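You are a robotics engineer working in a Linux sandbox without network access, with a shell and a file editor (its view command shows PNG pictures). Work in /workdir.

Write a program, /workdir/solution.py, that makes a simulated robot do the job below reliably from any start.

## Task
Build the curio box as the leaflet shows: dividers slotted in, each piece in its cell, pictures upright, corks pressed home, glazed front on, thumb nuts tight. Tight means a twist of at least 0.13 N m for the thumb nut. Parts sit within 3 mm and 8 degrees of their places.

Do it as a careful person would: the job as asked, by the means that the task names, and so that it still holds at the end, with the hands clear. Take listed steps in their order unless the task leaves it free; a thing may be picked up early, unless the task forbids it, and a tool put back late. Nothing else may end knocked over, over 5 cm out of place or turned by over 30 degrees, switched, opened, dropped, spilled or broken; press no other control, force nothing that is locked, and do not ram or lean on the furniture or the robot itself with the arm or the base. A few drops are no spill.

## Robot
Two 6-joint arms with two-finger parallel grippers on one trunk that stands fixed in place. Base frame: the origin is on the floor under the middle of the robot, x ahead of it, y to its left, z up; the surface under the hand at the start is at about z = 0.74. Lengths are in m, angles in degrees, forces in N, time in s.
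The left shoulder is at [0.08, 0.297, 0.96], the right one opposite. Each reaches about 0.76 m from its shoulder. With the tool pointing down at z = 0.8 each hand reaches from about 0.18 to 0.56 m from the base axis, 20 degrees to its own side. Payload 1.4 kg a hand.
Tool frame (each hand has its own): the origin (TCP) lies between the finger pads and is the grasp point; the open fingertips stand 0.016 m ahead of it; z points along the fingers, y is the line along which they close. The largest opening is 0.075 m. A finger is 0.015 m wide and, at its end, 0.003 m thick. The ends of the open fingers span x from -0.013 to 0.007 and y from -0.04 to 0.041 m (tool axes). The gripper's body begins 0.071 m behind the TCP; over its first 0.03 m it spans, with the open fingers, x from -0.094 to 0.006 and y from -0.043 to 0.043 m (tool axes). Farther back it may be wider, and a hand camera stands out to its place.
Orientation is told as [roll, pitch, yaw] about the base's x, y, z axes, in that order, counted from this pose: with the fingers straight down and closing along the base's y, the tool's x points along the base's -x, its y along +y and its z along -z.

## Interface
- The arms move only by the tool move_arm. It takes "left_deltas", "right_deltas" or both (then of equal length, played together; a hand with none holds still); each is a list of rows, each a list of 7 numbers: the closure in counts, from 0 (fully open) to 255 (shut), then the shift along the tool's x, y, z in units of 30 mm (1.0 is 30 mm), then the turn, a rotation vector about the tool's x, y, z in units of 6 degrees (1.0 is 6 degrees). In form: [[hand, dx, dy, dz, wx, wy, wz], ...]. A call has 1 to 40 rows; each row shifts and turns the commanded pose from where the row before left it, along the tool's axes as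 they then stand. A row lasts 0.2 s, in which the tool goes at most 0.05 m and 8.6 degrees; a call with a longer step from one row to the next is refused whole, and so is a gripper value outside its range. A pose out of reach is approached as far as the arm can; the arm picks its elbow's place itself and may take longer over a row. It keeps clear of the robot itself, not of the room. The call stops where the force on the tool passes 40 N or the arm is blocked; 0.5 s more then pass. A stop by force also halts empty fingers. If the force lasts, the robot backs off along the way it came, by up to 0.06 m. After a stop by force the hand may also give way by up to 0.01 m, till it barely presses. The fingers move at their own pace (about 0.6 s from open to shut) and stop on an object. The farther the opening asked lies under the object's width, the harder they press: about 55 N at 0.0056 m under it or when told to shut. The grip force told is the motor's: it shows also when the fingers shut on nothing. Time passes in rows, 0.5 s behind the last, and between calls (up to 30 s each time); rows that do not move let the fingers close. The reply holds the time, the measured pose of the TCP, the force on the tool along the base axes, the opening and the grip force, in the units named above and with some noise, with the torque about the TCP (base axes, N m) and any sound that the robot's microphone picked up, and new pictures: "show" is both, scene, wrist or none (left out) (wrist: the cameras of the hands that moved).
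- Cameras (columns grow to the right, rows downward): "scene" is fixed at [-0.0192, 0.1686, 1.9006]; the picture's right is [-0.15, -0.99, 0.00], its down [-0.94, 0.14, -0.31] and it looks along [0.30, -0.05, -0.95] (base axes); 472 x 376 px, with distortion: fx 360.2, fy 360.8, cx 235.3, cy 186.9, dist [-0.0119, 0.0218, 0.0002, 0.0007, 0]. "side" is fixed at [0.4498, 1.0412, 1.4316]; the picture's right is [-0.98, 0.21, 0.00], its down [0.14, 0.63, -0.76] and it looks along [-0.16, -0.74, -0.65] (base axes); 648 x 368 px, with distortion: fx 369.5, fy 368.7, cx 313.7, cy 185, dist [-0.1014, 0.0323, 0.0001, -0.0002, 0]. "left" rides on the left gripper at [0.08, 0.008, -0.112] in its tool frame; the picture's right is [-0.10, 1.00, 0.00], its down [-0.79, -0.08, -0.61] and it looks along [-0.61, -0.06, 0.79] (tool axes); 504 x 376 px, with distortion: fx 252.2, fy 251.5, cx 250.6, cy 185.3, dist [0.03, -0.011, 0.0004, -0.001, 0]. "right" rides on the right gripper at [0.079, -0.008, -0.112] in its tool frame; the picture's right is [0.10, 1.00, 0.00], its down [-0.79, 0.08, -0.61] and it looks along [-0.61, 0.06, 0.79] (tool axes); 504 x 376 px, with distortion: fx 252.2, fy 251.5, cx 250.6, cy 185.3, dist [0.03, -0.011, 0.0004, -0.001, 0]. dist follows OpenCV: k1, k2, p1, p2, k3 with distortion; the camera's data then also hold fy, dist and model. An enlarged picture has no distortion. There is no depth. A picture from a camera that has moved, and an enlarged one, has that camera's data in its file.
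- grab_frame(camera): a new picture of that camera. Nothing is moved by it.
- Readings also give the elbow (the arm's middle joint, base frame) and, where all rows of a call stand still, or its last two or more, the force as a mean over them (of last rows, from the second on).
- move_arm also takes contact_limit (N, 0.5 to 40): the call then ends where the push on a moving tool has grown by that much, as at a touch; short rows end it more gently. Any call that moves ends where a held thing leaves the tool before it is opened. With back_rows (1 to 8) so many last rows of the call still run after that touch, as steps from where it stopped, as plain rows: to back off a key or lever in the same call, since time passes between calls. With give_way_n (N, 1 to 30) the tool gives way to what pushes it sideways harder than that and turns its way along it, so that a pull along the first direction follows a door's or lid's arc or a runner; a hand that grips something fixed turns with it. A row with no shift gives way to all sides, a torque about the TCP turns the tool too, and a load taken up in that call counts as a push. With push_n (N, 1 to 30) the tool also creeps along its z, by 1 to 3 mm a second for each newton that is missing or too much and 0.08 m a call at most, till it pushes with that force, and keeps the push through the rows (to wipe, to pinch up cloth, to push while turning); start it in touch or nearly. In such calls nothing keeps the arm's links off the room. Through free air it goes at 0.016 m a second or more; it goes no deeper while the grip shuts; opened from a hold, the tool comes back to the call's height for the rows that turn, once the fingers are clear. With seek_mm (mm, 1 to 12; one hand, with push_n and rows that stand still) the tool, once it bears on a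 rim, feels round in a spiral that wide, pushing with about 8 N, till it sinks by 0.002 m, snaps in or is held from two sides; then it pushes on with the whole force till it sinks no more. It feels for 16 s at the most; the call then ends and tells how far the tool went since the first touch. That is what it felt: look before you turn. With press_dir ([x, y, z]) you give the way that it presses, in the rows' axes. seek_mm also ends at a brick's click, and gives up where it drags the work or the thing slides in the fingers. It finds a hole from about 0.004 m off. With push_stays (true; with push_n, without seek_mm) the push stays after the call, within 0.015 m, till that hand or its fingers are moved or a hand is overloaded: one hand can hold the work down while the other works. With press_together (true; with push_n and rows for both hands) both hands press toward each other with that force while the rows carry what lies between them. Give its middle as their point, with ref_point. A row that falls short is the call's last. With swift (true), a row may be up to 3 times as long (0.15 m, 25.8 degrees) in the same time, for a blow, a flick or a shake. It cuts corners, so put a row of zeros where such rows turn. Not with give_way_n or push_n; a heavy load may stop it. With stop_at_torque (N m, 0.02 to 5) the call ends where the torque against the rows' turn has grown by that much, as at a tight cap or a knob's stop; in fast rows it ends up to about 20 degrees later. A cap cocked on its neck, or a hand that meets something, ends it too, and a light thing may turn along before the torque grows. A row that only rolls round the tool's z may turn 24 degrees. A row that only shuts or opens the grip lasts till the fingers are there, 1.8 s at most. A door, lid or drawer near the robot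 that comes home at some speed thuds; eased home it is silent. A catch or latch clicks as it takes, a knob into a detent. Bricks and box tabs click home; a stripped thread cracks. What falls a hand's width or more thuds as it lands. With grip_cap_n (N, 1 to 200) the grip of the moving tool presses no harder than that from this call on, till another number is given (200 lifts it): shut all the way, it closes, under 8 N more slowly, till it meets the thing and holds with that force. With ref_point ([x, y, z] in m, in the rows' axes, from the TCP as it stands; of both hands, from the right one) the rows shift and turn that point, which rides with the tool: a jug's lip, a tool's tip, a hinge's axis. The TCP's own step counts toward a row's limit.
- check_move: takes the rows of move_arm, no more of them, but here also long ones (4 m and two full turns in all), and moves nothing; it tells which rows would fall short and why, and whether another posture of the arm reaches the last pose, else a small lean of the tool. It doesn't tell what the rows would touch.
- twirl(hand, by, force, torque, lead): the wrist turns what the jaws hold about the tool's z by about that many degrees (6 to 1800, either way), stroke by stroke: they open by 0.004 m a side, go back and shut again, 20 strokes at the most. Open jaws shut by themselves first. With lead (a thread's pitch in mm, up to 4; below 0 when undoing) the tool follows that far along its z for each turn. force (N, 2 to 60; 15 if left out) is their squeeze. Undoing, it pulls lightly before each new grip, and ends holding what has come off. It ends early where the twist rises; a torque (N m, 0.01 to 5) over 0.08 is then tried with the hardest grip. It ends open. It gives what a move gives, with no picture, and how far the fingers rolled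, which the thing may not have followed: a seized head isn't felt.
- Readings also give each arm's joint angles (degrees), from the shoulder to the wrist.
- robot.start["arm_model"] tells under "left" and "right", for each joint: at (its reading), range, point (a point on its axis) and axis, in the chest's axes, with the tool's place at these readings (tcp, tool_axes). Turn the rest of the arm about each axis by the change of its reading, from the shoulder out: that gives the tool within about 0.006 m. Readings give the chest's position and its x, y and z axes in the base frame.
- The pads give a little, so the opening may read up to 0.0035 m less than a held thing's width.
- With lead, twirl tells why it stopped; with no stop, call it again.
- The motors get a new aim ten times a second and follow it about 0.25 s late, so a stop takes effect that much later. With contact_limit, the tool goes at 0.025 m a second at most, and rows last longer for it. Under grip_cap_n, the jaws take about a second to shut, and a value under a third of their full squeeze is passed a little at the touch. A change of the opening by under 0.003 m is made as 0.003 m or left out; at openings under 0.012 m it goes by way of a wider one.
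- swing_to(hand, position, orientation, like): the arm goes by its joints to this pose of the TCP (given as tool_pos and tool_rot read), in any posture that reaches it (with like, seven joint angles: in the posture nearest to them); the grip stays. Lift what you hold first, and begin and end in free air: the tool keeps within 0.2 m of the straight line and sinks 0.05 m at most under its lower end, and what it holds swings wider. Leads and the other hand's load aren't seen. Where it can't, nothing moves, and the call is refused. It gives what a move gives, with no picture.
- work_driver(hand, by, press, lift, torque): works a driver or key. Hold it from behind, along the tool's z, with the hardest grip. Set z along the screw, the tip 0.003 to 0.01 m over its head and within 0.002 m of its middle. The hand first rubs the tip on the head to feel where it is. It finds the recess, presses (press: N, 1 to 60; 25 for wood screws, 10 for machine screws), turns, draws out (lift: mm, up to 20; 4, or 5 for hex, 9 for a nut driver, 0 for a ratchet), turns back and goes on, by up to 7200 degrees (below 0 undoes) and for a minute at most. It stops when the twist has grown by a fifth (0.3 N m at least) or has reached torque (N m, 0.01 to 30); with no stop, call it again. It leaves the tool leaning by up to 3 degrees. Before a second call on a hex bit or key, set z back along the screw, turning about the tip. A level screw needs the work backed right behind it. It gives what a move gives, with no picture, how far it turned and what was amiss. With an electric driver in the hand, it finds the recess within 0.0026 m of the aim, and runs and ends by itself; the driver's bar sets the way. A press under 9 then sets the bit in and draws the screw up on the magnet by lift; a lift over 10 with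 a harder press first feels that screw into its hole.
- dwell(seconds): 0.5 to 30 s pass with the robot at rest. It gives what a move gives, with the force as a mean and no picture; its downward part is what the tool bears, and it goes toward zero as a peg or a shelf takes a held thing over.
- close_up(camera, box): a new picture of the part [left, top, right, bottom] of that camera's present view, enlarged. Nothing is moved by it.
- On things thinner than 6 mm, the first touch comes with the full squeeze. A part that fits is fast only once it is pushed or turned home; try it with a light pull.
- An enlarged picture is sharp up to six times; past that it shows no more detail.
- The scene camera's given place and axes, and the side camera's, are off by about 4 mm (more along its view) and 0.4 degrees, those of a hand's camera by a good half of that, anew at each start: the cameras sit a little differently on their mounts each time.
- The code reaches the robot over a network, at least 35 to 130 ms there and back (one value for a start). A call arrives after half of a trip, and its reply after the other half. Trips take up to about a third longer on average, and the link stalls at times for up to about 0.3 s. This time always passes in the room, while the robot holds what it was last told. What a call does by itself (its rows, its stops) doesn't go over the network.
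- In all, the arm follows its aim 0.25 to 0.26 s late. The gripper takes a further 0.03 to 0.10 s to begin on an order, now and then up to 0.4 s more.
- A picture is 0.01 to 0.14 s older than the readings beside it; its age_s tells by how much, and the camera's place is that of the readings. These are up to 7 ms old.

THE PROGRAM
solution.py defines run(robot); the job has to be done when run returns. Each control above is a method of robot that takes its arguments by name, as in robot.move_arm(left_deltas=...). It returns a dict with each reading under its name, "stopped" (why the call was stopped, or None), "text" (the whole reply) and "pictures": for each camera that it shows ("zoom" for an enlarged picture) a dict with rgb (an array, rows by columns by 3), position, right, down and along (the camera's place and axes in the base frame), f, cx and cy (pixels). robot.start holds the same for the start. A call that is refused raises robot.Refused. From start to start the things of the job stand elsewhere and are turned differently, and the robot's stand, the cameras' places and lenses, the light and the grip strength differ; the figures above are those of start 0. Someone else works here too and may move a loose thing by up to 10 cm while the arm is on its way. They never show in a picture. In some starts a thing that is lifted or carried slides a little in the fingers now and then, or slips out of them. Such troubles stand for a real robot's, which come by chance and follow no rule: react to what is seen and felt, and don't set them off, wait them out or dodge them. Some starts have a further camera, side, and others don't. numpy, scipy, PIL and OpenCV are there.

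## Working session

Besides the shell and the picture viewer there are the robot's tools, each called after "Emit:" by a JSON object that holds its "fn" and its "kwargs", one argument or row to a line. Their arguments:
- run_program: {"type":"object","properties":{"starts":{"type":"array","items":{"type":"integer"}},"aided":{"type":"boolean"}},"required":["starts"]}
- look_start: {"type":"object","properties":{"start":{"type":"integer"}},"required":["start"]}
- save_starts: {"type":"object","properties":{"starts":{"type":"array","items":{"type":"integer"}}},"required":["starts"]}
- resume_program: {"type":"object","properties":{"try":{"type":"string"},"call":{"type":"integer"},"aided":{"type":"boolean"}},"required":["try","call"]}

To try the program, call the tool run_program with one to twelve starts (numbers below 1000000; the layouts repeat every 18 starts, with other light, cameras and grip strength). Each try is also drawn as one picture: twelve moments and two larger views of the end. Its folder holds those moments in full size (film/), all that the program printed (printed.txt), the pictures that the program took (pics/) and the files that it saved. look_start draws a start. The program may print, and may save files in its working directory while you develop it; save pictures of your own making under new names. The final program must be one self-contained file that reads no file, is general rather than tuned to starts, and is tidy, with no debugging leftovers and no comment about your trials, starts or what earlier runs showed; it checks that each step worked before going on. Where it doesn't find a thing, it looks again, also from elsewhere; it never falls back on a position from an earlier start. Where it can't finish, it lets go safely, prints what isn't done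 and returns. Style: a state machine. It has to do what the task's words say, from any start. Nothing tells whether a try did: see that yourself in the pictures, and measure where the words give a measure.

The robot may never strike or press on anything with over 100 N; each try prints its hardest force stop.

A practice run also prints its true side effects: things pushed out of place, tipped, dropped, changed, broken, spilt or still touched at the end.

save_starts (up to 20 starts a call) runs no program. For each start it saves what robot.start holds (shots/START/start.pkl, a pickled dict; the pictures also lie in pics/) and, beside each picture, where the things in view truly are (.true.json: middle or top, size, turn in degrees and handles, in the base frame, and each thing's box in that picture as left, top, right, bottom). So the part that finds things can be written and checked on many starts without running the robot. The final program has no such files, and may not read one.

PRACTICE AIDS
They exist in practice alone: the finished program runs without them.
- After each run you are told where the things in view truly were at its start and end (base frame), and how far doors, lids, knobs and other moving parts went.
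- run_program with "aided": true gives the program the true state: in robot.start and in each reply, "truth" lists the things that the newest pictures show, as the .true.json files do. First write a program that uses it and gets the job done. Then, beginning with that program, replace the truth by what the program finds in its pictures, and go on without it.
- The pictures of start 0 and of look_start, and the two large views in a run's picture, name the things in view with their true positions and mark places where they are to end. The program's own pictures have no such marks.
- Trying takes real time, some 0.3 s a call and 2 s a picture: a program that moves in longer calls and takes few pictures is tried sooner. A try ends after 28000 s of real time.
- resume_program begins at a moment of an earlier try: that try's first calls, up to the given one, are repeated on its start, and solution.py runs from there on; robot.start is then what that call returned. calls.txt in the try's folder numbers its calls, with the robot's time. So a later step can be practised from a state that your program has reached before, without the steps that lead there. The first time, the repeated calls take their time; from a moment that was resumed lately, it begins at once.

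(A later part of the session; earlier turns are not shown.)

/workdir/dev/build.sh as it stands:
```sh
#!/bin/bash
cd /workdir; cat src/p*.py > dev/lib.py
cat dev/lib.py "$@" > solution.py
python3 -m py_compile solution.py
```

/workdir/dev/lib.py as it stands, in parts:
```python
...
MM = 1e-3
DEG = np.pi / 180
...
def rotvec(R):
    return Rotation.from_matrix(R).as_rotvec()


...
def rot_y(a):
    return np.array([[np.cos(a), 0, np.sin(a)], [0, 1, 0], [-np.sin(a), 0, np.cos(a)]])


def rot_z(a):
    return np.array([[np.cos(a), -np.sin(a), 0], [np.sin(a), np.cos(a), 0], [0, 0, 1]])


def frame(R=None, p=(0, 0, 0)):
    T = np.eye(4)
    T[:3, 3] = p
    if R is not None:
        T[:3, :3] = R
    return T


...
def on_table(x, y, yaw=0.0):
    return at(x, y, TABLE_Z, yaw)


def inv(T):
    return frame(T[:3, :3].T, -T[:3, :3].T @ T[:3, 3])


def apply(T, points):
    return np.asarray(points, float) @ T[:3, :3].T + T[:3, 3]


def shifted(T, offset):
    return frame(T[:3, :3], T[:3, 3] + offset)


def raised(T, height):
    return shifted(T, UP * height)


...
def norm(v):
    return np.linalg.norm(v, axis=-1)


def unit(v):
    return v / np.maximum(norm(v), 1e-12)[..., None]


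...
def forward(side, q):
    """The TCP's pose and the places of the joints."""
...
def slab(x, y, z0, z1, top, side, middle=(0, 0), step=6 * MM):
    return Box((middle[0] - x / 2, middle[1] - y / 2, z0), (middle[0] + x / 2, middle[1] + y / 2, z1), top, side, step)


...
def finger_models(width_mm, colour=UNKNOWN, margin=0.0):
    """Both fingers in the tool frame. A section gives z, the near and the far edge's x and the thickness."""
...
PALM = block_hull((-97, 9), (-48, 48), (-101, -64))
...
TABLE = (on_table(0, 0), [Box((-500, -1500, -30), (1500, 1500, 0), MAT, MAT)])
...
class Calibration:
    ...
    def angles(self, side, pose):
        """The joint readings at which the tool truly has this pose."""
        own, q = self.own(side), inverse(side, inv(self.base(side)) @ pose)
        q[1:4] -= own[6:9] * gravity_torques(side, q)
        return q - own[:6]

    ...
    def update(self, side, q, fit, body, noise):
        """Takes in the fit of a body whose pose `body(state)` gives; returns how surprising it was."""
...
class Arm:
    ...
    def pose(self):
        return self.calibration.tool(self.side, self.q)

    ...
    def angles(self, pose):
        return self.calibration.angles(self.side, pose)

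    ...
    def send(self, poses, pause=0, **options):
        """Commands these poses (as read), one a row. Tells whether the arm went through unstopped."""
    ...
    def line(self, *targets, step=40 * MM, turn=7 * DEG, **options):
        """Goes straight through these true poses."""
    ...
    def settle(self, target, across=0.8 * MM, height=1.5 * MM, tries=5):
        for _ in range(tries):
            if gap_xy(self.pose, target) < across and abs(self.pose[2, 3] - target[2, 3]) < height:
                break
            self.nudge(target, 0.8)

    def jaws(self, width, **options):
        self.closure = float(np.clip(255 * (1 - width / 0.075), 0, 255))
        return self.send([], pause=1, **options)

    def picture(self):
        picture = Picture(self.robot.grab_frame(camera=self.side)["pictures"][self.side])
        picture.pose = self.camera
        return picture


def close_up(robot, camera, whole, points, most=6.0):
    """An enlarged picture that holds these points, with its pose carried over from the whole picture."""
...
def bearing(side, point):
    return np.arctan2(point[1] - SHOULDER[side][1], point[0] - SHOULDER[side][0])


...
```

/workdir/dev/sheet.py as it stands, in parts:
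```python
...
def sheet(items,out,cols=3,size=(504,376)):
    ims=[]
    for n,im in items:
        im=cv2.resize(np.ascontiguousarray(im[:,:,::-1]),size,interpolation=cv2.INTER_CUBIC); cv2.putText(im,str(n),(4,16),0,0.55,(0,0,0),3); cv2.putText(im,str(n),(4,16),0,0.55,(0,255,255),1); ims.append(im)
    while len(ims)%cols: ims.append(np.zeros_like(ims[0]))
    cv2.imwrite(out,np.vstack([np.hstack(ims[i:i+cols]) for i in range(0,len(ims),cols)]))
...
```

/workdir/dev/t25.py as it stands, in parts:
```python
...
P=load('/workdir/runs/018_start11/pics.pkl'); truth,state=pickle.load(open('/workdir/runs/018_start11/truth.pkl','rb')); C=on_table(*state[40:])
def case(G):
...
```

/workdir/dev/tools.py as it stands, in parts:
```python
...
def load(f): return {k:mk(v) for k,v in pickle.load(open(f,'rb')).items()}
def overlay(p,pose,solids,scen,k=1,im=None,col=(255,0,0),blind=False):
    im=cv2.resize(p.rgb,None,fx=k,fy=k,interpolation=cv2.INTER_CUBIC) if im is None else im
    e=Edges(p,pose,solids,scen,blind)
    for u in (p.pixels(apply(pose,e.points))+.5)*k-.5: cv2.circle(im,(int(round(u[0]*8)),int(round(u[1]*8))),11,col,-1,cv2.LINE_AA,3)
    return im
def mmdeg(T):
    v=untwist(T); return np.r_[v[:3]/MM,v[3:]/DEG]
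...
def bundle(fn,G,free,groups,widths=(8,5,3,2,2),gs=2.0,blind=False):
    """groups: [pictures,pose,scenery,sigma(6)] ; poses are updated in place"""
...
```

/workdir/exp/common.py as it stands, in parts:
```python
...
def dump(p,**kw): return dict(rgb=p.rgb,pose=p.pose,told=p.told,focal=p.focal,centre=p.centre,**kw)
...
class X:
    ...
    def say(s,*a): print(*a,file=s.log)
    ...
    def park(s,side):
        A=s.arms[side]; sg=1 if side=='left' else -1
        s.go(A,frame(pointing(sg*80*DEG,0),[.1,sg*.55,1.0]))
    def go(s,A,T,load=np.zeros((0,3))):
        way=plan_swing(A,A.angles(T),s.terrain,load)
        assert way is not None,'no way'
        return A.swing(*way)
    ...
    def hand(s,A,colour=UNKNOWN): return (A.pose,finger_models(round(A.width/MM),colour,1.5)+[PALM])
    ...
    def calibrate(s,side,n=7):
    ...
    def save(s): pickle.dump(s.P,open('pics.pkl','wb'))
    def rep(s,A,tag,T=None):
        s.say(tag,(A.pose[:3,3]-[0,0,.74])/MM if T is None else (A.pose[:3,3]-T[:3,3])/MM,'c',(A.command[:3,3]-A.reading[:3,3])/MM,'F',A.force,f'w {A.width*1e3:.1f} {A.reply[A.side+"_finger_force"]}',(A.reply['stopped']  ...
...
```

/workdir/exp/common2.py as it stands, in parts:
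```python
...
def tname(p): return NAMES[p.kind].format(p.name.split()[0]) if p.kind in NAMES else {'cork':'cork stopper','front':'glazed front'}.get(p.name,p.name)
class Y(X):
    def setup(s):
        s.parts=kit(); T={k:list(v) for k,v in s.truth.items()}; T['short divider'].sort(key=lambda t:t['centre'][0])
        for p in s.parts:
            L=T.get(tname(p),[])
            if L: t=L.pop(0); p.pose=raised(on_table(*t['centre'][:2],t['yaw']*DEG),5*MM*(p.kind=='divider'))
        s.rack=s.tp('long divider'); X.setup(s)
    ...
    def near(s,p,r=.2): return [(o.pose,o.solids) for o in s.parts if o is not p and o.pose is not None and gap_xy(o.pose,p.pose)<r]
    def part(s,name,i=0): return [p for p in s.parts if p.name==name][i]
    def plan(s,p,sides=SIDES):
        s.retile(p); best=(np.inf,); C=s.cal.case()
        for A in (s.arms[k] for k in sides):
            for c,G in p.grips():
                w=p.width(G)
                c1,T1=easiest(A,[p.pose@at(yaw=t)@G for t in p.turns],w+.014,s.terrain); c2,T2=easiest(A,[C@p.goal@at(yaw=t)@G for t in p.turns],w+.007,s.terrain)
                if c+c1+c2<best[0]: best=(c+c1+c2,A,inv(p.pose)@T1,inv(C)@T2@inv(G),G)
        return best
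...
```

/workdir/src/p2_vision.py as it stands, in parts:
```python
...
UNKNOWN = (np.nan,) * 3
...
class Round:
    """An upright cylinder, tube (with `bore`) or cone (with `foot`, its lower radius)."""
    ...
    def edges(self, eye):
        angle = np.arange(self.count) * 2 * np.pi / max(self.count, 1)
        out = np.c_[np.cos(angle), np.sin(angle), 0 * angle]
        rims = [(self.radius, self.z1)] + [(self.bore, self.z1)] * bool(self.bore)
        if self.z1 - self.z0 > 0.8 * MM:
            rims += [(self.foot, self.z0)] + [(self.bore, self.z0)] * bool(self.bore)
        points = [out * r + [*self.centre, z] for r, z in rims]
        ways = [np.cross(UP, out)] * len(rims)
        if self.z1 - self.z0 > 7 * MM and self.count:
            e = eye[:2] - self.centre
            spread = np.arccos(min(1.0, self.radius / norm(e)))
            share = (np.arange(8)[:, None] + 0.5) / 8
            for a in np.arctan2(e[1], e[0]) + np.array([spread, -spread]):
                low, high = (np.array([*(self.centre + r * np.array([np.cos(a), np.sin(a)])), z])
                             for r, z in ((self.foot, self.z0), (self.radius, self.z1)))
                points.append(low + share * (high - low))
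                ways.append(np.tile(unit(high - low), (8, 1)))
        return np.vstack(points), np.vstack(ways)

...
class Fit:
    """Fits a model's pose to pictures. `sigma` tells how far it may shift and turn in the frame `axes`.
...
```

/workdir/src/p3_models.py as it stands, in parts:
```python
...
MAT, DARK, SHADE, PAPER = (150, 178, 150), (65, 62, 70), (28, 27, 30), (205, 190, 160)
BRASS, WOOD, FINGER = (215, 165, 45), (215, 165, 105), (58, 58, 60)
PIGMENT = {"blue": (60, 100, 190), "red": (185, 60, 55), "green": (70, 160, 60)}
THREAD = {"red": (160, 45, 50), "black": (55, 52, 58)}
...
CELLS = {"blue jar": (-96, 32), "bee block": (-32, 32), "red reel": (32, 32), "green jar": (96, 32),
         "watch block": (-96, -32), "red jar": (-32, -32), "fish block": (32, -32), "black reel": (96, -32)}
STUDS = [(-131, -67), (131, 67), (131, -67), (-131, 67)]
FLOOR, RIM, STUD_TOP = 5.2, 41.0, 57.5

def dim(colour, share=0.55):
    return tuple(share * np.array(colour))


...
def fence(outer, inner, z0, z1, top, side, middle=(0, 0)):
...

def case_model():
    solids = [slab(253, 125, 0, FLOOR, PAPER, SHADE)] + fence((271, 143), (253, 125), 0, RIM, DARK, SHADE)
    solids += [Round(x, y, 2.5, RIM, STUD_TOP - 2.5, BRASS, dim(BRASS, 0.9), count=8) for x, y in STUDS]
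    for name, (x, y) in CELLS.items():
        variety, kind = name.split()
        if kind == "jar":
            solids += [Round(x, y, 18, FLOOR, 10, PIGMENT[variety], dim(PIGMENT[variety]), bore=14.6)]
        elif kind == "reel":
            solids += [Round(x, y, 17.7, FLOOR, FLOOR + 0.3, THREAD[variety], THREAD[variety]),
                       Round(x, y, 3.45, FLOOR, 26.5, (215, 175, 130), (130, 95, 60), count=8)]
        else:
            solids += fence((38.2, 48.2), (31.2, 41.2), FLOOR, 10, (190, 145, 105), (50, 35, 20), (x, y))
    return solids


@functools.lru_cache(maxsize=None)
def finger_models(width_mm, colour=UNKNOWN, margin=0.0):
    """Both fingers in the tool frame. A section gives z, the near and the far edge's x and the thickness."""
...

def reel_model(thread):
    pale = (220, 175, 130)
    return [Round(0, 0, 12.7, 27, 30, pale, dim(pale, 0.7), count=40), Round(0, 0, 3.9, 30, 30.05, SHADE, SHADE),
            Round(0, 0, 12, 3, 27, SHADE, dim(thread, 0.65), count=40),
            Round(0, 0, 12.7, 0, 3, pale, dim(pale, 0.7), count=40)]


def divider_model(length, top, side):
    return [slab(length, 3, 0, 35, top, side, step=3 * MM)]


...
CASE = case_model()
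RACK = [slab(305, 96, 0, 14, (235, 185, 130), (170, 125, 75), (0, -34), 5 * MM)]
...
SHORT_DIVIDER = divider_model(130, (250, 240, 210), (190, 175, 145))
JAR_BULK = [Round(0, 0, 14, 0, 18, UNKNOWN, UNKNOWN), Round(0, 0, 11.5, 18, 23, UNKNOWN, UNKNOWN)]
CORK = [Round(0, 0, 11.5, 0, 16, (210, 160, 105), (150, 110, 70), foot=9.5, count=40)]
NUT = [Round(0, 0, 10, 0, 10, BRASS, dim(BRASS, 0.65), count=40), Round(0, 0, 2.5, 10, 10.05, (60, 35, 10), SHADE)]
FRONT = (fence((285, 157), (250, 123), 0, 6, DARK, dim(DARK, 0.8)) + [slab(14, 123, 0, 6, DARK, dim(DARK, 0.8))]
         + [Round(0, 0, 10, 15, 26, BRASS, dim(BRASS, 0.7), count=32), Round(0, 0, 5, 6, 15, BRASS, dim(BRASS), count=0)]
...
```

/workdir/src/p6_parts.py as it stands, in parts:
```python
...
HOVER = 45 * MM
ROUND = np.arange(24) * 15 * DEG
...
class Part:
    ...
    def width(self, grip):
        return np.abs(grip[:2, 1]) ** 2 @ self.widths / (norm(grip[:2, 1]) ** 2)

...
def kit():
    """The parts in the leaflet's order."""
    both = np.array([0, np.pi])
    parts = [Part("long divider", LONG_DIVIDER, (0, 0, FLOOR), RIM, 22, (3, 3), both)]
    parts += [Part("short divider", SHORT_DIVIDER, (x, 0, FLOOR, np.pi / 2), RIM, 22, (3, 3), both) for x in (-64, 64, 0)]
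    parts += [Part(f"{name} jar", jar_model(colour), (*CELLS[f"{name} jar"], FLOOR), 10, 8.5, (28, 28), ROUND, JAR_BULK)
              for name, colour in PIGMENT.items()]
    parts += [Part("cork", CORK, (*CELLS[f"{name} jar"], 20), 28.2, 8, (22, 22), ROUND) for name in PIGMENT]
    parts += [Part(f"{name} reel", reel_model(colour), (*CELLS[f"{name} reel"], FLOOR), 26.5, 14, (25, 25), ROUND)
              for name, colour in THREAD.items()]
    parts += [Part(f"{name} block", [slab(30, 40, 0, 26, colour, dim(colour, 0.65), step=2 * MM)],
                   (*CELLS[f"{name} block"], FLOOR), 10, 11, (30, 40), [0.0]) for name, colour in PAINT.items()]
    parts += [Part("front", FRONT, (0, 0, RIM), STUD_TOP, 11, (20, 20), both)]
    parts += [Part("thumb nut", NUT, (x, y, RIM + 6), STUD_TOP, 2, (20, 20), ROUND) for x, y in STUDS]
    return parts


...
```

View /workdir/v/s0.png

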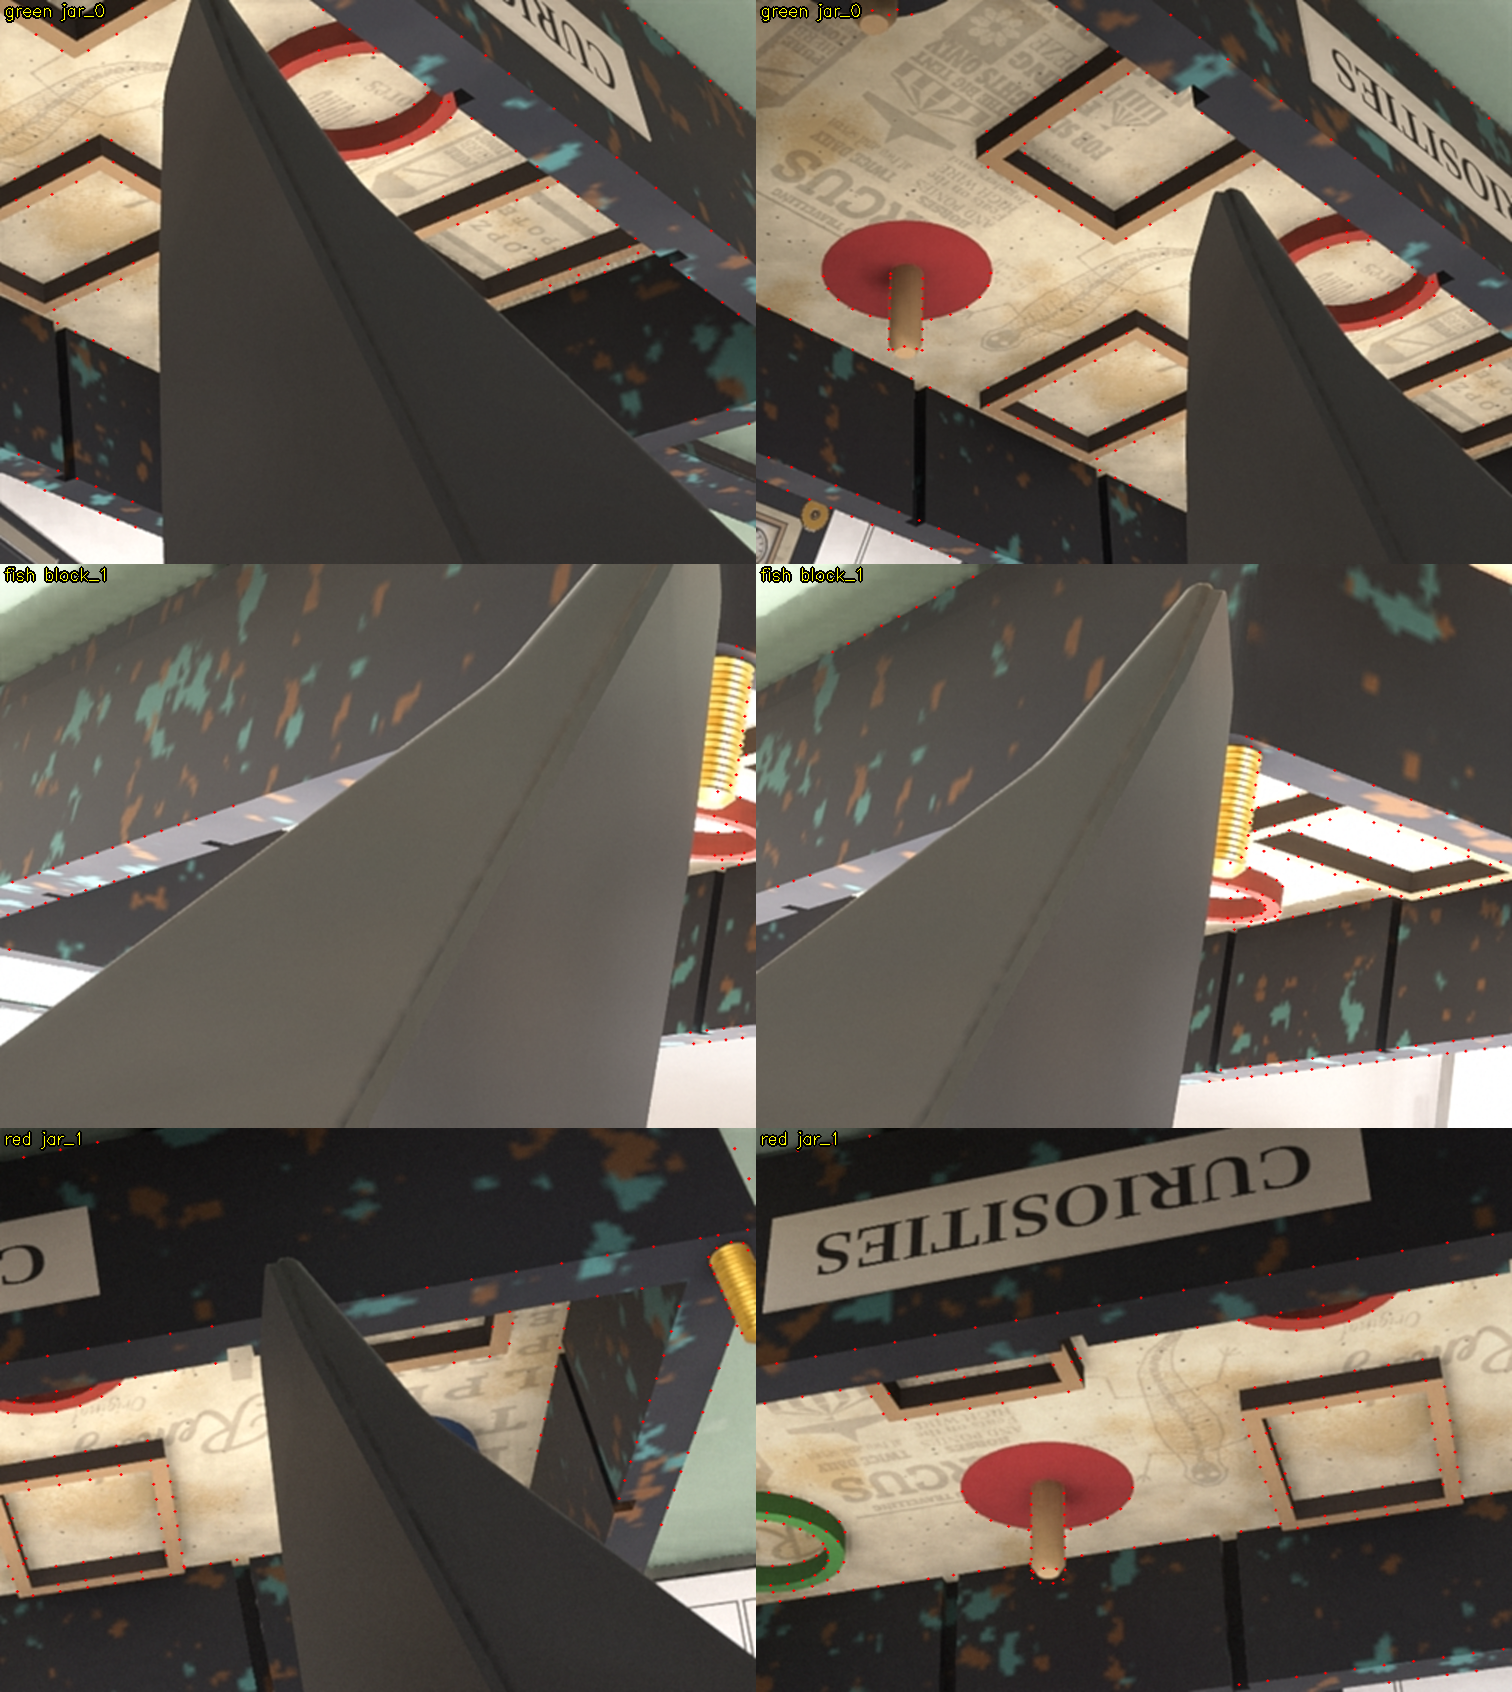

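```bash
cd /workdir/dev; cat > t26.py <<'E'
from t25 import *
G,poses=pickle.load(open('case18.pkl','rb')); A,B,D,E=(200,200,200),(100,100,100),(20,20,20),(0,200,0)
def jar(G):
    g=type('g',(),G)
    return [Round(0,0,g.r,0,g.z0,A,E,foot=g.r0,count=40),Round(0,0,g.r,g.z0,g.z1,A,B,count=40),Round(0,0,g.rn,g.z1,g.z2,A,E,foot=g.r,count=40),Round(0,0,g.rn,g.z2,g.h,A,B,count=40),Round(0,0,g.rm,g.h,g.h+.02,D,D,count=40)]
def reel(G):
    g=type('g',(),G)
    return [Round(0,0,g.r,g.z2,g.h,A,B,count=40),Round(0,0,g.rb,g.h,g.h+.02,D,D),Round(0,0,g.rt,g.z1,g.z2,D,E,count=40),Round(0,0,g.r,0,g.z1,A,B,count=40)]
def cork(G):
    g=type('g',(),G); return [Round(0,0,g.r,g.z1,g.h,A,B,count=40),Round(0,0,g.rp,0,g.z1,A,E,count=40)]
def nut(G):
    g=type('g',(),G); return cork(G)+[Round(0,0,g.rb,g.h,g.h+.02,D,D)]
def block(G):
    g=type('g',(),G); return [slab(g.x,g.y,0,g.h,A,B,step=1.9*MM)]
M={'green jar':(jar,dict(r=14,r0=13,z0=1.2,z1=15,z2=17.5,rn=11,rm=9.7,h=22.8),[.384,-.082,0]),'red jar':(jar,dict(r=14,r0=13,z0=1.2,z1=15,z2=17.5,rn=11,rm=9.7,h=22.8),[.263,.266,0]),
 'red reel':(reel,dict(r=12.5,z1=3,z2=27,h=30,rb=3.85,rt=11.8),[.301,-.177,0]),'fish block':(block,dict(x=30,y=40,h=26),[.435,-.056,-177*DEG]),
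 'cork':(cork,dict(r=11.5,z1=7.1,h=16,rp=9.3),[.249,.17,0]),'nut':(nut,dict(r=9.8,z1=3,h=11,rp=7,rb=2.7),[.455,.332,0])}
items=[]
for name in sys.argv[1:]:
    fn,g,xy=M[name]; pics=[]
    for k in poses:
        if k.startswith(name):
            z=P[k+'z']; z.pose=raised(C,.0002)@inv(poses[k])@z.pose; pics.append(z)
    T=on_table(*xy); sc=[TABLE]; best=None
    for p in pics:
        f=Fit([p]+[q for q in pics if q is not p],T,fn(g),sc,[.01,.01,.0003,1e-4,1e-4,.03],reach=50,blind=True,rounds=(14,10,6,4,3))
        if best is None or f.score>best.score: best=f
    gr=[pics,best.pose,sc,[.003,.003,.0005 if 'reel' in name or 'block' in name else 1e-5,1e-4,1e-4,.02]]; print(name,len(pics),round(best.score,2))
    g=bundle(fn,g,list(g),[gr],widths=(10,8,6,4,3,2),blind=True,gs=1); print(mmdeg(inv(T)@gr[1]))
    items+=[(name,overlay(p,gr[1],fn(g),sc,2,blind=True)[76:676,200:800]) for p in pics[:4]]
sheet(items,'/workdir/v/s0.png',4,(380,380))
E
python3 t26.py "green jar" "red jar" "red reel" cork nut; python3 t26.py "fish block" "green jar"  cork nut >/dev/null;  python3 - <<'E'
E
```

```text
green jar 6 0.55
{'r': 13.98, 'r0': 13.97, 'z0': 1.63, 'z1': 14.91, 'z2': 17.42, 'rn': 10.79, 'rm': 10.17, 'h': 22.0} inl 0.69 1376
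[-0.   0.1  0.7  0.   0.  -0. ]
red jar 5 0.46
{'r': 13.99, 'r0': 13.0, 'z0': -0.09, 'z1': 14.89, 'z2': 17.25, 'rn': 10.69, 'rm': 9.99, 'h': 22.34} inl 0.64 1088
[-0.5 -0.2  0.7 -0.  -0.   1.5]
red reel 5 0.41
{'r': 12.97, 'z1': 3.05, 'z2': 26.88, 'h': 29.96, 'rb': 3.95, 'rt': 12.28} inl 0.73 652
[ 0.  -0.5 -0.4  0.   0.  -0.3]
cork 6 0.72
{'r': 11.44, 'z1': 6.41, 'h': 15.98, 'rp': 9.3} inl 0.9 415
[-0.8 -0.2 -0.9  0.  -0.  -3.1]
nut 6 0.62
{'r': 9.9, 'z1': 2.01, 'h': 11.08, 'rp': 8.13, 'rb': 2.72} inl 0.68 570
[-3.1 -0.1  0.6 -0.  -0.   0. ]
```

View /workdir/v/s0.png

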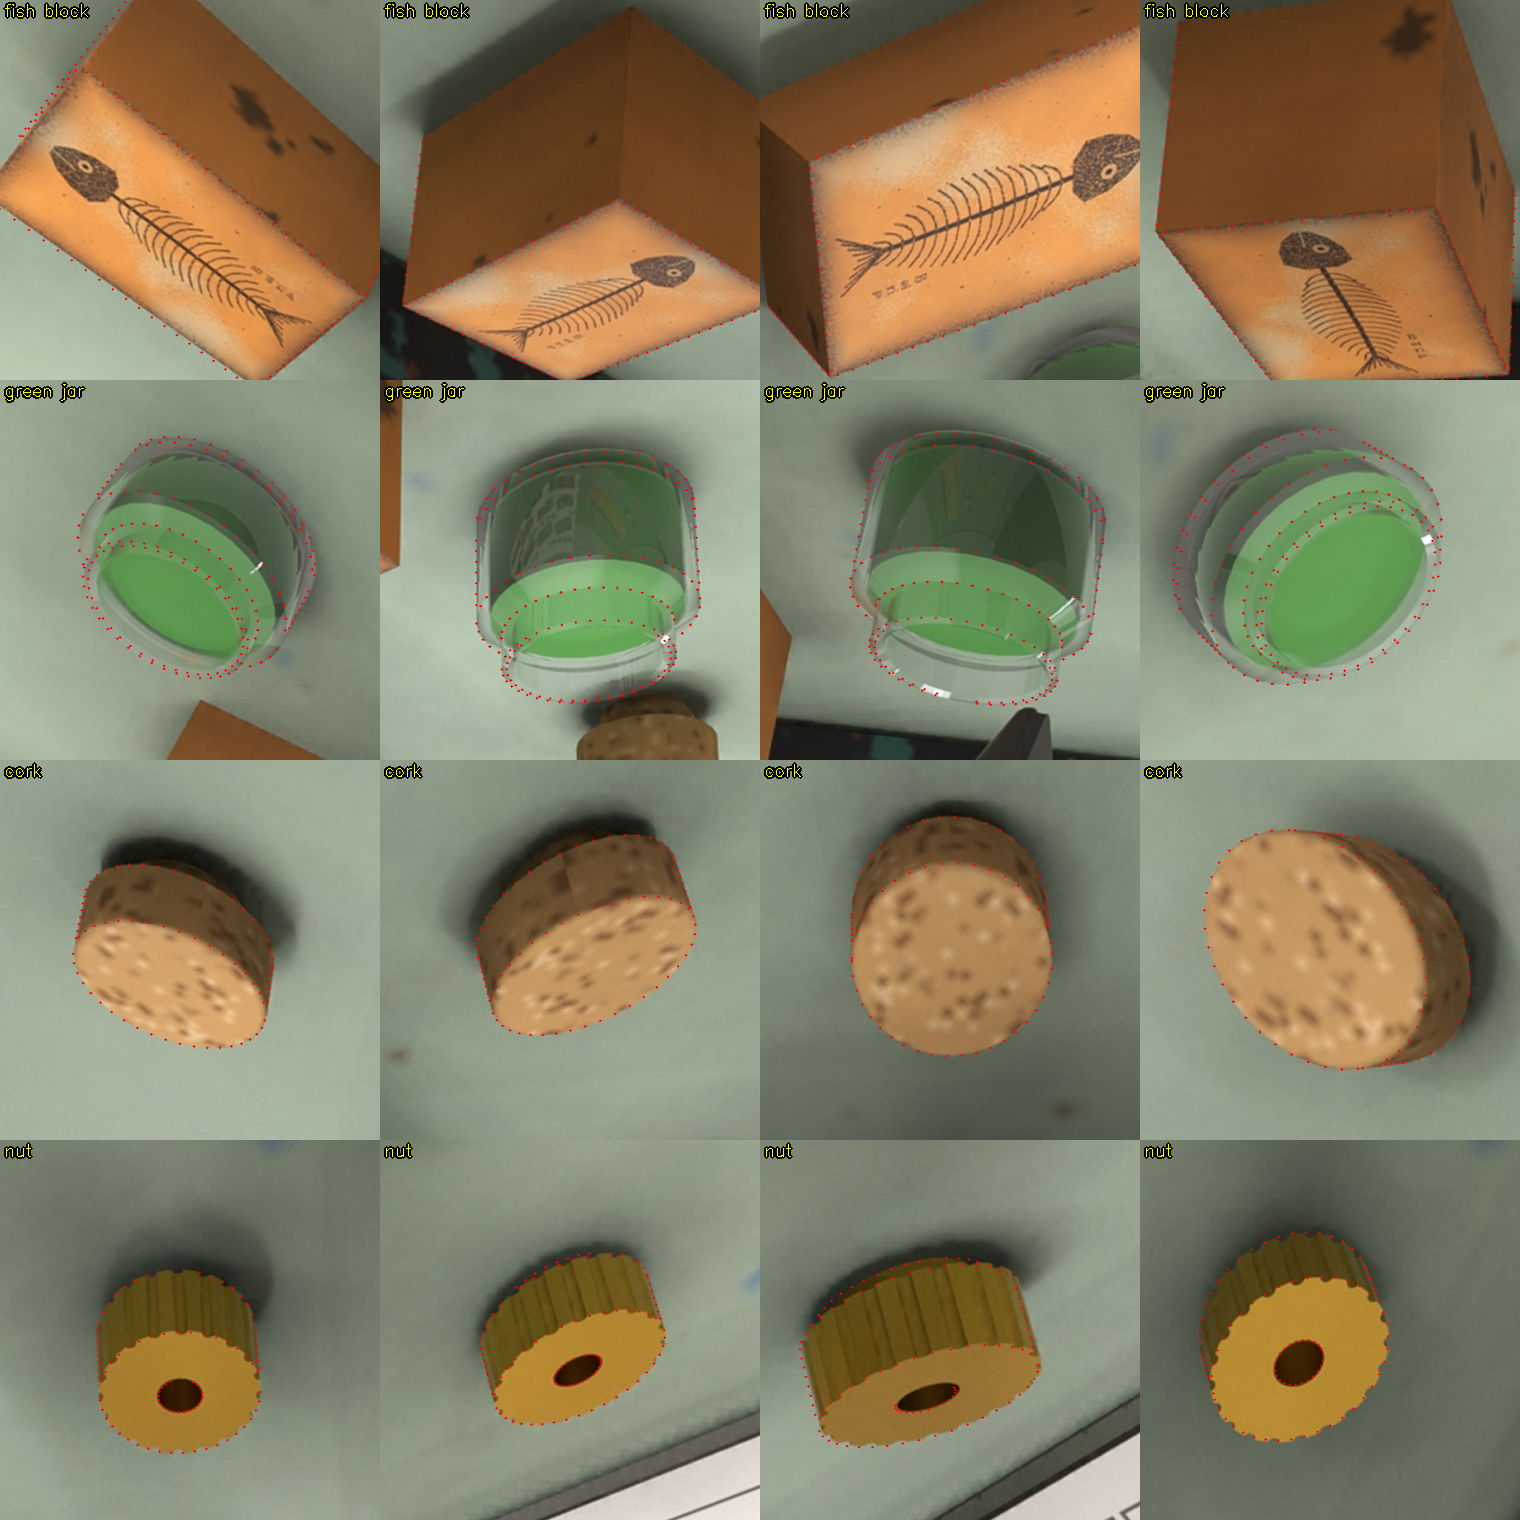

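```bash
cd /workdir/dev; cat > t27.py <<'E'
import sys; names=sys.argv[1:]; sys.argv=sys.argv[:1]
from t26 import *
Q=load('/workdir/runs/017_start11/pics.pkl'); Q2=load('/workdir/runs/015_start11/pics.pkl')
fix={'jar':['r'],'reel':['h'],'block':['x'],'cork':['h'],'nut':['h']}
M['green jar'][1].update(r0=13.4,z0=.8,rn=10.9,rm=9.6,h=22.5); M['cork'][1].update(z1=6.45); M['nut'][1].update(z1=2,r=9.9,rp=8,h=11); M['nut'][2][0]=.452;M['nut'][2][1]=.332; M['red reel'][1].update(r=12.7,rt=12.1)
items=[]
for kind in names:
    groups=[]
    for name,(fn,g,xy) in M.items():
        if not name.endswith(kind): continue
        if not groups: G1=g
        V=[]
        for k in poses:
            if k.startswith(name):
                z=P[k+'z']; z.pose=raised(C,.0002)@inv(poses[k])@z.pose; V.append((z,on_table(*xy),[TABLE],.002))
        for S in (Q,Q2):
            V+=[(p,p.fit if 'hover' in k else p.fit,[(p.tool,finger_models(round(p.w/MM),UNKNOWN,1.)+[PALM])],.02) for k,p in S.items() if k.startswith(name) and k.split('_')[1] in('hover','held')]
        for z,T,sc,tilt in V:
            ray=unit(T[:3,3]-z.pose[:3,3]); f=Fit([z],T,fn(G1),sc,[.003]*3+[tilt,tilt,.01],reach=24,blind=True,rounds=(5,4,3,2),variants=[shifted(T,ray*d*MM) for d in (-4,-2,2,4,6)])
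            print(round(f.score,2),end=' '); groups.append([[z],f.pose,sc,[.002]*3+[tilt/2,tilt/2,.01]])
    g=bundle(fn,G1,[k for k in G1 if k not in fix[kind]],groups,widths=(4,3,3,2,2),blind=True,gs=1)
    items+=[(kind,overlay(gr[0][0],gr[1],fn(g),gr[2],2,blind=True)[20:732,148:860]) for gr in groups if gr[3][3]>.002][:4]
sheet(items,'/workdir/v/s0.png',4,(380,380))
E
python3 t27.py jar reel block cork nut
```

```text
Traceback (most recent call last):
  File "/workdir/dev/t27.py", line 2, in <module>
    from t26 import *
  File "/workdir/dev/t26.py", line 31, in <module>
    sheet(items,'/workdir/v/s0.png',4,(380,380))
    ~~~~~^^^^^^^^^^^^^^^^^^^^^^^^^^^^^^^^^^^^^^^
  File "/workdir/dev/sheet.py", line 7, in sheet
    cv2.imwrite(out,np.vstack([np.hstack(ims[i:i+cols]) for i in range(0,len(ims),cols)]))
                    ~~~~~~~~~^^^^^^^^^^^^^^^^^^^^^^^^^^^^^^^^^^^^^^^^^^^^^^^^^^^^^^^^^^^^
ValueError: need at least one array to concatenate
```

```bash
cd /workdir/dev; sed -i 's/^sheet(items/if items: sheet(items/' t26.py; python3 t27.py jar reel block cork nut
```

```text
0.67 0.46 0.67 0.63 0.74 0.49 0.55 0.67 0.57 0.6 0.59 0.71 0.6 0.67 0.59 Traceback (most recent call last):
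  File "/workdir/dev/t27.py", line 21, in <module>
    g=bundle(fn,G1,[k for k in G1 if k not in fix[kind]],groups,widths=(4,3,3,2,2),blind=True,gs=1)
  File "/workdir/dev/tools.py", line 20, in bundle
    S=fn(G); SS=[fn({**G,k:G[k]+1e-5}) for k in free]; R=[];J=[];W=[]
  File "/workdir/dev/t26.py", line 12, in nut
    g=type('g',(),G); return cork(G)+[Round(0,0,g.rb,g.h,g.h+.02,D,D)]
                             ~~~~^^^
  File "/workdir/dev/t26.py", line 10, in cork
    g=type('g',(),G); return [Round(0,0,g.r,g.z1,g.h,A,B,count=40),Round(0,0,g.rp,0,g.z1,A,E,count=40)]
                                                                             ^^^^
AttributeError: type object 'g' has no attribute 'rp'. Did you mean: 'r'?
```

```bash
cd /workdir/dev; sed -i 's/if not groups: G1=g/if not groups: G1=g; F1=fn/; s/g=bundle(fn,G1/fn=F1; g=bundle(fn,G1/' t27.py; python3 t27.py jar reel block cork nut
```

```text
0.67 0.46 0.67 0.63 0.74 0.49 0.55 0.67 0.57 0.6 0.59 0.71 0.6 0.67 0.59 {'r0': 13.45, 'z0': 0.92, 'z1': 15.95, 'z2': 18.46, 'rn': 10.8, 'rm': 9.23, 'h': 22.96} inl 0.74 2947
0.73 0.74 0.85 0.78 0.97 0.99 0.96 0.99 0.97 {'r': 12.94, 'z1': 3.09, 'z2': 26.92, 'rb': 3.96, 'rt': 12.24} inl 0.98 1195
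0.8 0.99 0.98 0.96 0.88 0.75 0.96 0.98 0.96 0.92 {'y': 39.96, 'h': 25.95} inl 0.91 1031
0.96 0.93 0.94 0.96 0.97 0.92 {'r': 11.49, 'z1': 6.42, 'rp': 9.3} inl 0.93 410
0.84 0.91 0.93 0.91 0.81 0.9 {'r': 9.9, 'z1': 2.0, 'rp': 8.06, 'rb': 2.75} inl 0.85 570
```

View /workdir/v/s0.png

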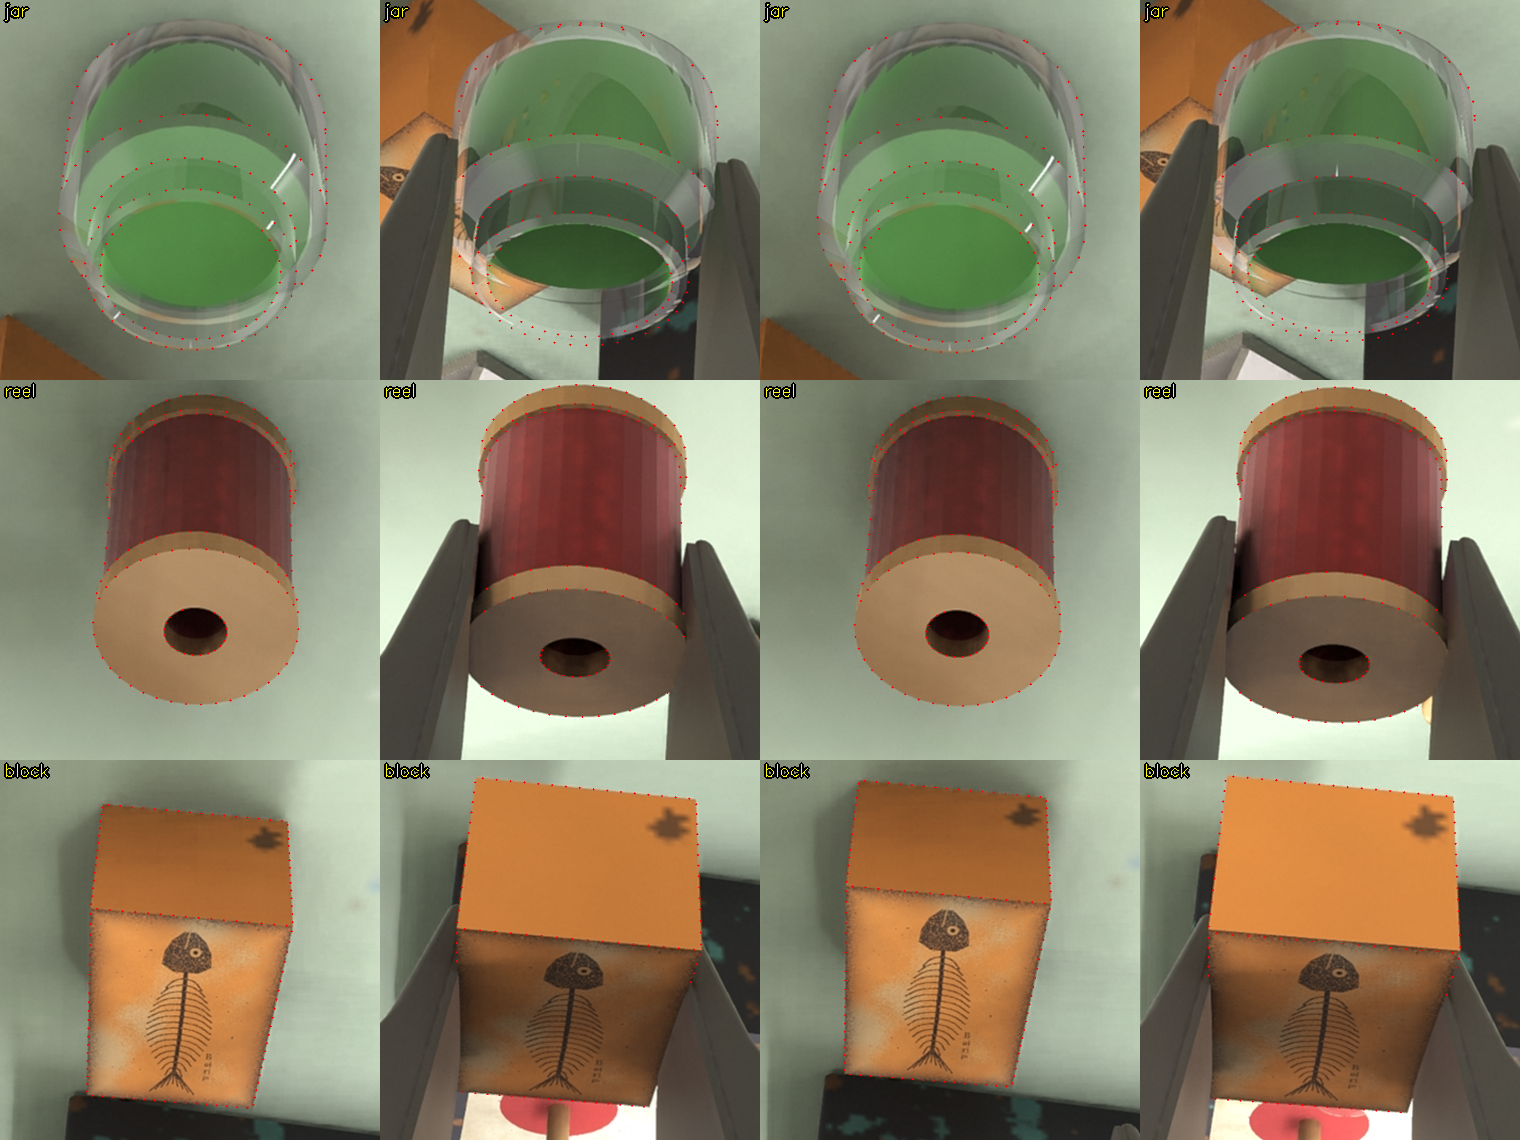

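```bash
cd /workdir; python3 - <<'E'
s=open('src/p3_models.py').read()
s=s.replace("FLOOR, RIM, STUD_TOP = 5.2, 41.0, 57.5","FLOOR, SEAT_TOP, PEG_TOP, RIM, STUD_TOP = 6.0, 11.0, 28.0, 42.0, 57.5")
a=s.index('def case_model'); b=s.index('@functools.lru_cache')
s=s[:a]+'''def case_model():
    lining = FLOOR + 0.2
    solids = [slab(253, 125, 1, lining, PAPER, SHADE)] + fence((271, 143), (253, 125), 1, RIM, DARK, SHADE)
    solids += [Round(x, y, 2.43, RIM, STUD_TOP - 2, BRASS, dim(BRASS, 0.9), count=8) for x, y in STUDS]
    for name, (x, y) in CELLS.items():
        variety, kind = name.split()
        if kind == "jar":
            solids += [Round(x, y, 17.95, lining, SEAT_TOP, PIGMENT[variety], dim(PIGMENT[variety]), bore=14.6)]
        elif kind == "reel":
            solids += [Round(x, y, 17.6, lining, lining + 0.3, THREAD[variety], THREAD[variety]),
                       Round(x, y, 3.42, lining, PEG_TOP - 1, (215, 175, 130), (130, 95, 60), count=8)]
        else:
            solids += fence((38.15, 48.15), (31.25, 41.25), lining, SEAT_TOP, (190, 145, 105), (50, 35, 20), (x, y))
    return solids


'''+s[b:]
a=s.index('def reel_model'); b=s.index('def divider_model')
s=s[:a]+'''def reel_model(thread):
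    pale = (220, 175, 130)
    return [Round(0, 0, 12.94, 26.9, 30, pale, dim(pale, 0.7), count=40), Round(0, 0, 3.96, 30, 30.02, SHADE, SHADE),
            Round(0, 0, 12.24, 3.1, 26.9, SHADE, dim(thread, 0.65), count=40),
            Round(0, 0, 12.94, 0, 3.1, pale, dim(pale, 0.7), count=40)]


'''+s[b:]
a=s.index('JAR_BULK'); b=s.index('FRONT = (')
s=s[:a]+'''GLASS = [Round(0, 0, 14, 0, 0.9, PAPER, SHADE, foot=13.45, count=0), Round(0, 0, 14, 0.9, 15.95, PAPER, MAT, count=40),
         Round(0, 0, 10.8, 15.95, 18.45, PAPER, SHADE, foot=14, count=40),
         Round(0, 0, 10.8, 18.45, 23, PAPER, MAT, count=40), Round(0, 0, 9.25, 23, 23.02, SHADE, SHADE, count=40)]
CORK = [Round(0, 0, 11.5, 6.4, 16, (210, 160, 105), (130, 90, 55), count=48), Round(0, 0, 9, 0, 6.4, SHADE, SHADE, count=0)]
NUT = [Round(0, 0, 9.9, 2, 11, BRASS, dim(BRASS, 0.6), count=48), Round(0, 0, 2.75, 11, 11.02, (60, 35, 10), SHADE),
       Round(0, 0, 8, 0, 2, SHADE, SHADE, count=0)]
'''+s[b:]
open('src/p3_models.py','w').write(s)
s=open('src/p6_parts.py').read()
s=s.replace("FLOOR), 10, 8.5, (28, 28), ROUND, JAR_BULK)","FLOOR), SEAT_TOP, 8, (28, 28), ROUND, GLASS)").replace('20), 28.2, 8, (22, 22)','FLOOR + 16.6), FLOOR + 23, 8, (23, 23)').replace("FLOOR), 26.5, 14,","FLOOR), PEG_TOP, 10,").replace("FLOOR), 10, 11, (30, 40)","FLOOR), SEAT_TOP, 10, (30, 40)")
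open('src/p6_parts.py','w').write(s)
s=open('src/p2_vision.py').read()
s=s.replace("        angle = np.arange(self.count) * 2 * np.pi / max(self.count, 1)","        angle = np.arange(self.count) * 2 * np.pi / max(self.count, 1)")
open('src/p2_vision.py','w').write(s)
E
cat > exp/common3.py <<'E'

PLAY=np.array([.8,.6,.6,.5,.8,.8])*DEG
class Z(Y):
    def close(s,A,p,pose,sig,tag,reach=24,depths=(-4,-2,2,4),pitches=(),pic=None,scen=()):
        pic=pic or A.picture(); z=close_up(s.robot,A.side,pic,apply(pose,(p.points-p.points.mean(0))*1.25+p.points.mean(0)))
        mid=apply(pose,p.points.mean(0)); ray=unit(mid-z.pose[:3,3]); ax=frame(A.pose[:3,:3],mid)
        V=[shifted(ax@frame(rot_y(a*DEG))@inv(ax)@pose,ray*d*MM) for d in (0,*depths) for a in (0,*pitches)][1:]
        f=Fit([z],pose,p.bulk,[(A.pose,finger_models(round(A.width/MM),UNKNOWN,1.)+[PALM])]+list(scen),sig,axes=ax,reach=reach,blind=True,rounds=(5,4,3,2),variants=V)
        s.P[p.name+'_'+tag]=dump(z,tool=A.pose,fit=f.pose,w=A.width)
        s.say(tag,f'{f.score:.2f}',f.count,mmdeg(inv(ax)@f.pose@inv(pose)@ax),'y',round(apply(inv(A.pose),apply(f.pose,p.points.mean(0)))[1]/MM,2)); return f
    def pick(s,p,A,G1,G,cap=40):
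        w=p.width(G); A.jaws(min(.075,w+.022)); p.pose=p.pose@G1@inv(G); T=p.pose@G
        s.go(A,raised(T,HOVER)); scen=s.near(p)+([(s.rack,RACK)] if p.kind=='divider' else []); pic=A.picture(); small=p.kind not in('divider','front')
        yaw=.05 if len(p.turns)<3 else 1e-4
        f=Fit([pic],p.pose,p.solids,[TABLE,s.hand(A)]+scen,(.008 if small else .002,.008,.001,.002,.002,yaw),reach=16); s.say(p.name,'hover',f'{f.score:.2f}',f.count,mmdeg(inv(p.pose)@f.pose))
        if f.score>.4: p.pose=f.pose
        if small:
            f=s.close(A,p,p.pose,[.003]*3+[.002,.002,.002 if yaw<.01 else .02],'hover',pic=pic)
            if f.score>.5: p.pose=f.pose
        T=p.pose@G; A.line(raised(T,.018)); A.settle(raised(T,.018),1.5*MM,3*MM); A.send([shifted(A.command,T[:3,3]-A.pose[:3,3])],pause=1); A.settle(T,1.2*MM)
        A.jaws(0,grip_cap_n=cap); s.rep(A,'shut',T)
        held=inv(A.pose)@p.pose; held[1,3]-=apply(held,p.points.mean(0))[1]
        if small: held=inv(A.pose)@s.close(A,p,A.pose@held,[.002,.0005,.002,.01,.004,.01],'shut').pose
        A.line(raised(T,HOVER+.01))
        if small: held=inv(A.pose)@s.close(A,p,A.pose@held,[.001,.0005,.001,.01,.004,.01],'held',depths=()).pose
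        return held
    def sight(s,A,others=(),axes=None):
        pic=A.picture(); c=s.cal.case(); scen=[TABLE,s.hand(A)]+list(others)+[(o.pose,o.solids) for o in s.parts if o.placed]
        f=Fit([pic],c,CASE,scen,[.004]*3+[.01]*3,axes=A.pose,reach=9,rounds=(4,3,2,2)); fix=c@inv(f.pose); pic.pose=fix@pic.pose; s.score=f.score
        return pic,fix@A.pose
    def come_down(s,A,T,bias):
        q=[A.angles(raised(T,h))+bias for h in (.010,.004,0)]; way=np.sign(q[2]-q[0]); way[[0,4,5]]=1; back=q[0]-way*PLAY
        A.send([raised(A.command,.008)]+[forward(A.side,k)[0] for k in (back,back,q[0],q[0],q[1],q[2])])
    def wiggle(s,A,r,turns=2):
        b=A.command; R=rot_z(A.q[0]); A.send([shifted(b,R@[r*np.cos(t),(r+1.5*MM)*np.sin(t),0]) for t in np.arange(6*turns)*np.pi/3]+[b])
E
cat > exp/e10.py <<'E'
def run(robot):
    x=Z(robot); x.setup(); rng=np.random.default_rng(1)
    try:
        x.park('left'); x.park('right'); x.calibrate('right')
        for name in ('green jar','cork','fish block','red reel'):
            p=x.part(name,2 if name=='cork' else 0)
            if name=='cork': p.pose,x.part('cork',1).pose=x.part('cork',1).pose,None
            if p.kind=='block': p.turns=[0,np.pi]
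            _,A,G1,goal,G=x.plan(p,['right']); x.say(name,'q',A.angles(x.cal.case()@goal@G)/DEG)
            held=x.pick(p,A,G1,G); depth=p.entry-goal[2,3]; H=inv(held); c=x.cal.case(); W=c@goal; R=rot_z(bearing('right',W[:3,3]))
            x.go(A,raised(W,.065)@H,apply(held,p.points)); x.close(A,p,A.pose@held,[.001,.0005,.001,.01,.004,.01],'held2',depths=()); A.line(raised(W,depth+.012)@H)
            def where():
                _,tool=x.sight(A,[(A.pose@held,p.bulk)]); P=tool@held
                return tool,np.r_[(P[:3,3]-W[:3,3])@R/MM,rotvec(P[:3,:3]@W[:3,:3].T)@R/DEG]
            bias=np.zeros(6); n=0
            for k in range(5):
                T=raised(W,depth+.003)@H; out=[]
                for j in range(6):
                    x.come_down(A,T,bias); tool,w=where(); out.append(w[:3]-[0,0,depth/MM+3]); n+=1
                    bias+=(A.angles(T)-A.angles(tool))*(1 if n==1 else .5)
                    if norm(w[:2])<.5 and abs(out[-1][2])<2: break
                b=A.command; A.send([raised(b,-.003),raised(b,-.005),raised(b,-.008)]); w=where()[1]; F=A.force[2]
                x.wiggle(A,.002); w2=where()[1]; x.say(k,*out,'| down',w,F,w2[:3],f'{x.score:.2f}')
                if k<4: A.line(raised(W,depth+.008)@H)
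            b=A.command; A.send([raised(b,-depth*k/4) for k in (1,2,3,4)]); x.wiggle(A,.002,1); x.say('final',where()[1],A.force)
            if p.kind=='cork':
                for k in range(8): A.send([raised(A.command,-.006)]); x.say('press',where()[1],A.force,A.reply['stopped'],A.reply['text'].split('sound')[1][:60] if 'sound' in A.reply['text'] else '')
                A.send([raised(A.command,.046)])
            x.close(A,p,A.pose@held,[.001,.0005,.001,.01,.02,.01],'held3',depths=(),scen=[(c,CASE)]); A.jaws(A.width+.008); A.line(raised(A.pose,.07)); p.pose=x.cal.case()@goal; p.placed=True
            r=robot.grab_frame(camera='right'); x.say([(t['centre'],t['tilt'],t['foot_top_z']) for t in r['truth'] if t['name'] in(tname(p),)])
    finally: x.save()
E
dev/build.sh exp/common.py exp/common2.py exp/common3.py exp/e10.py
```

```text
(no output)
```

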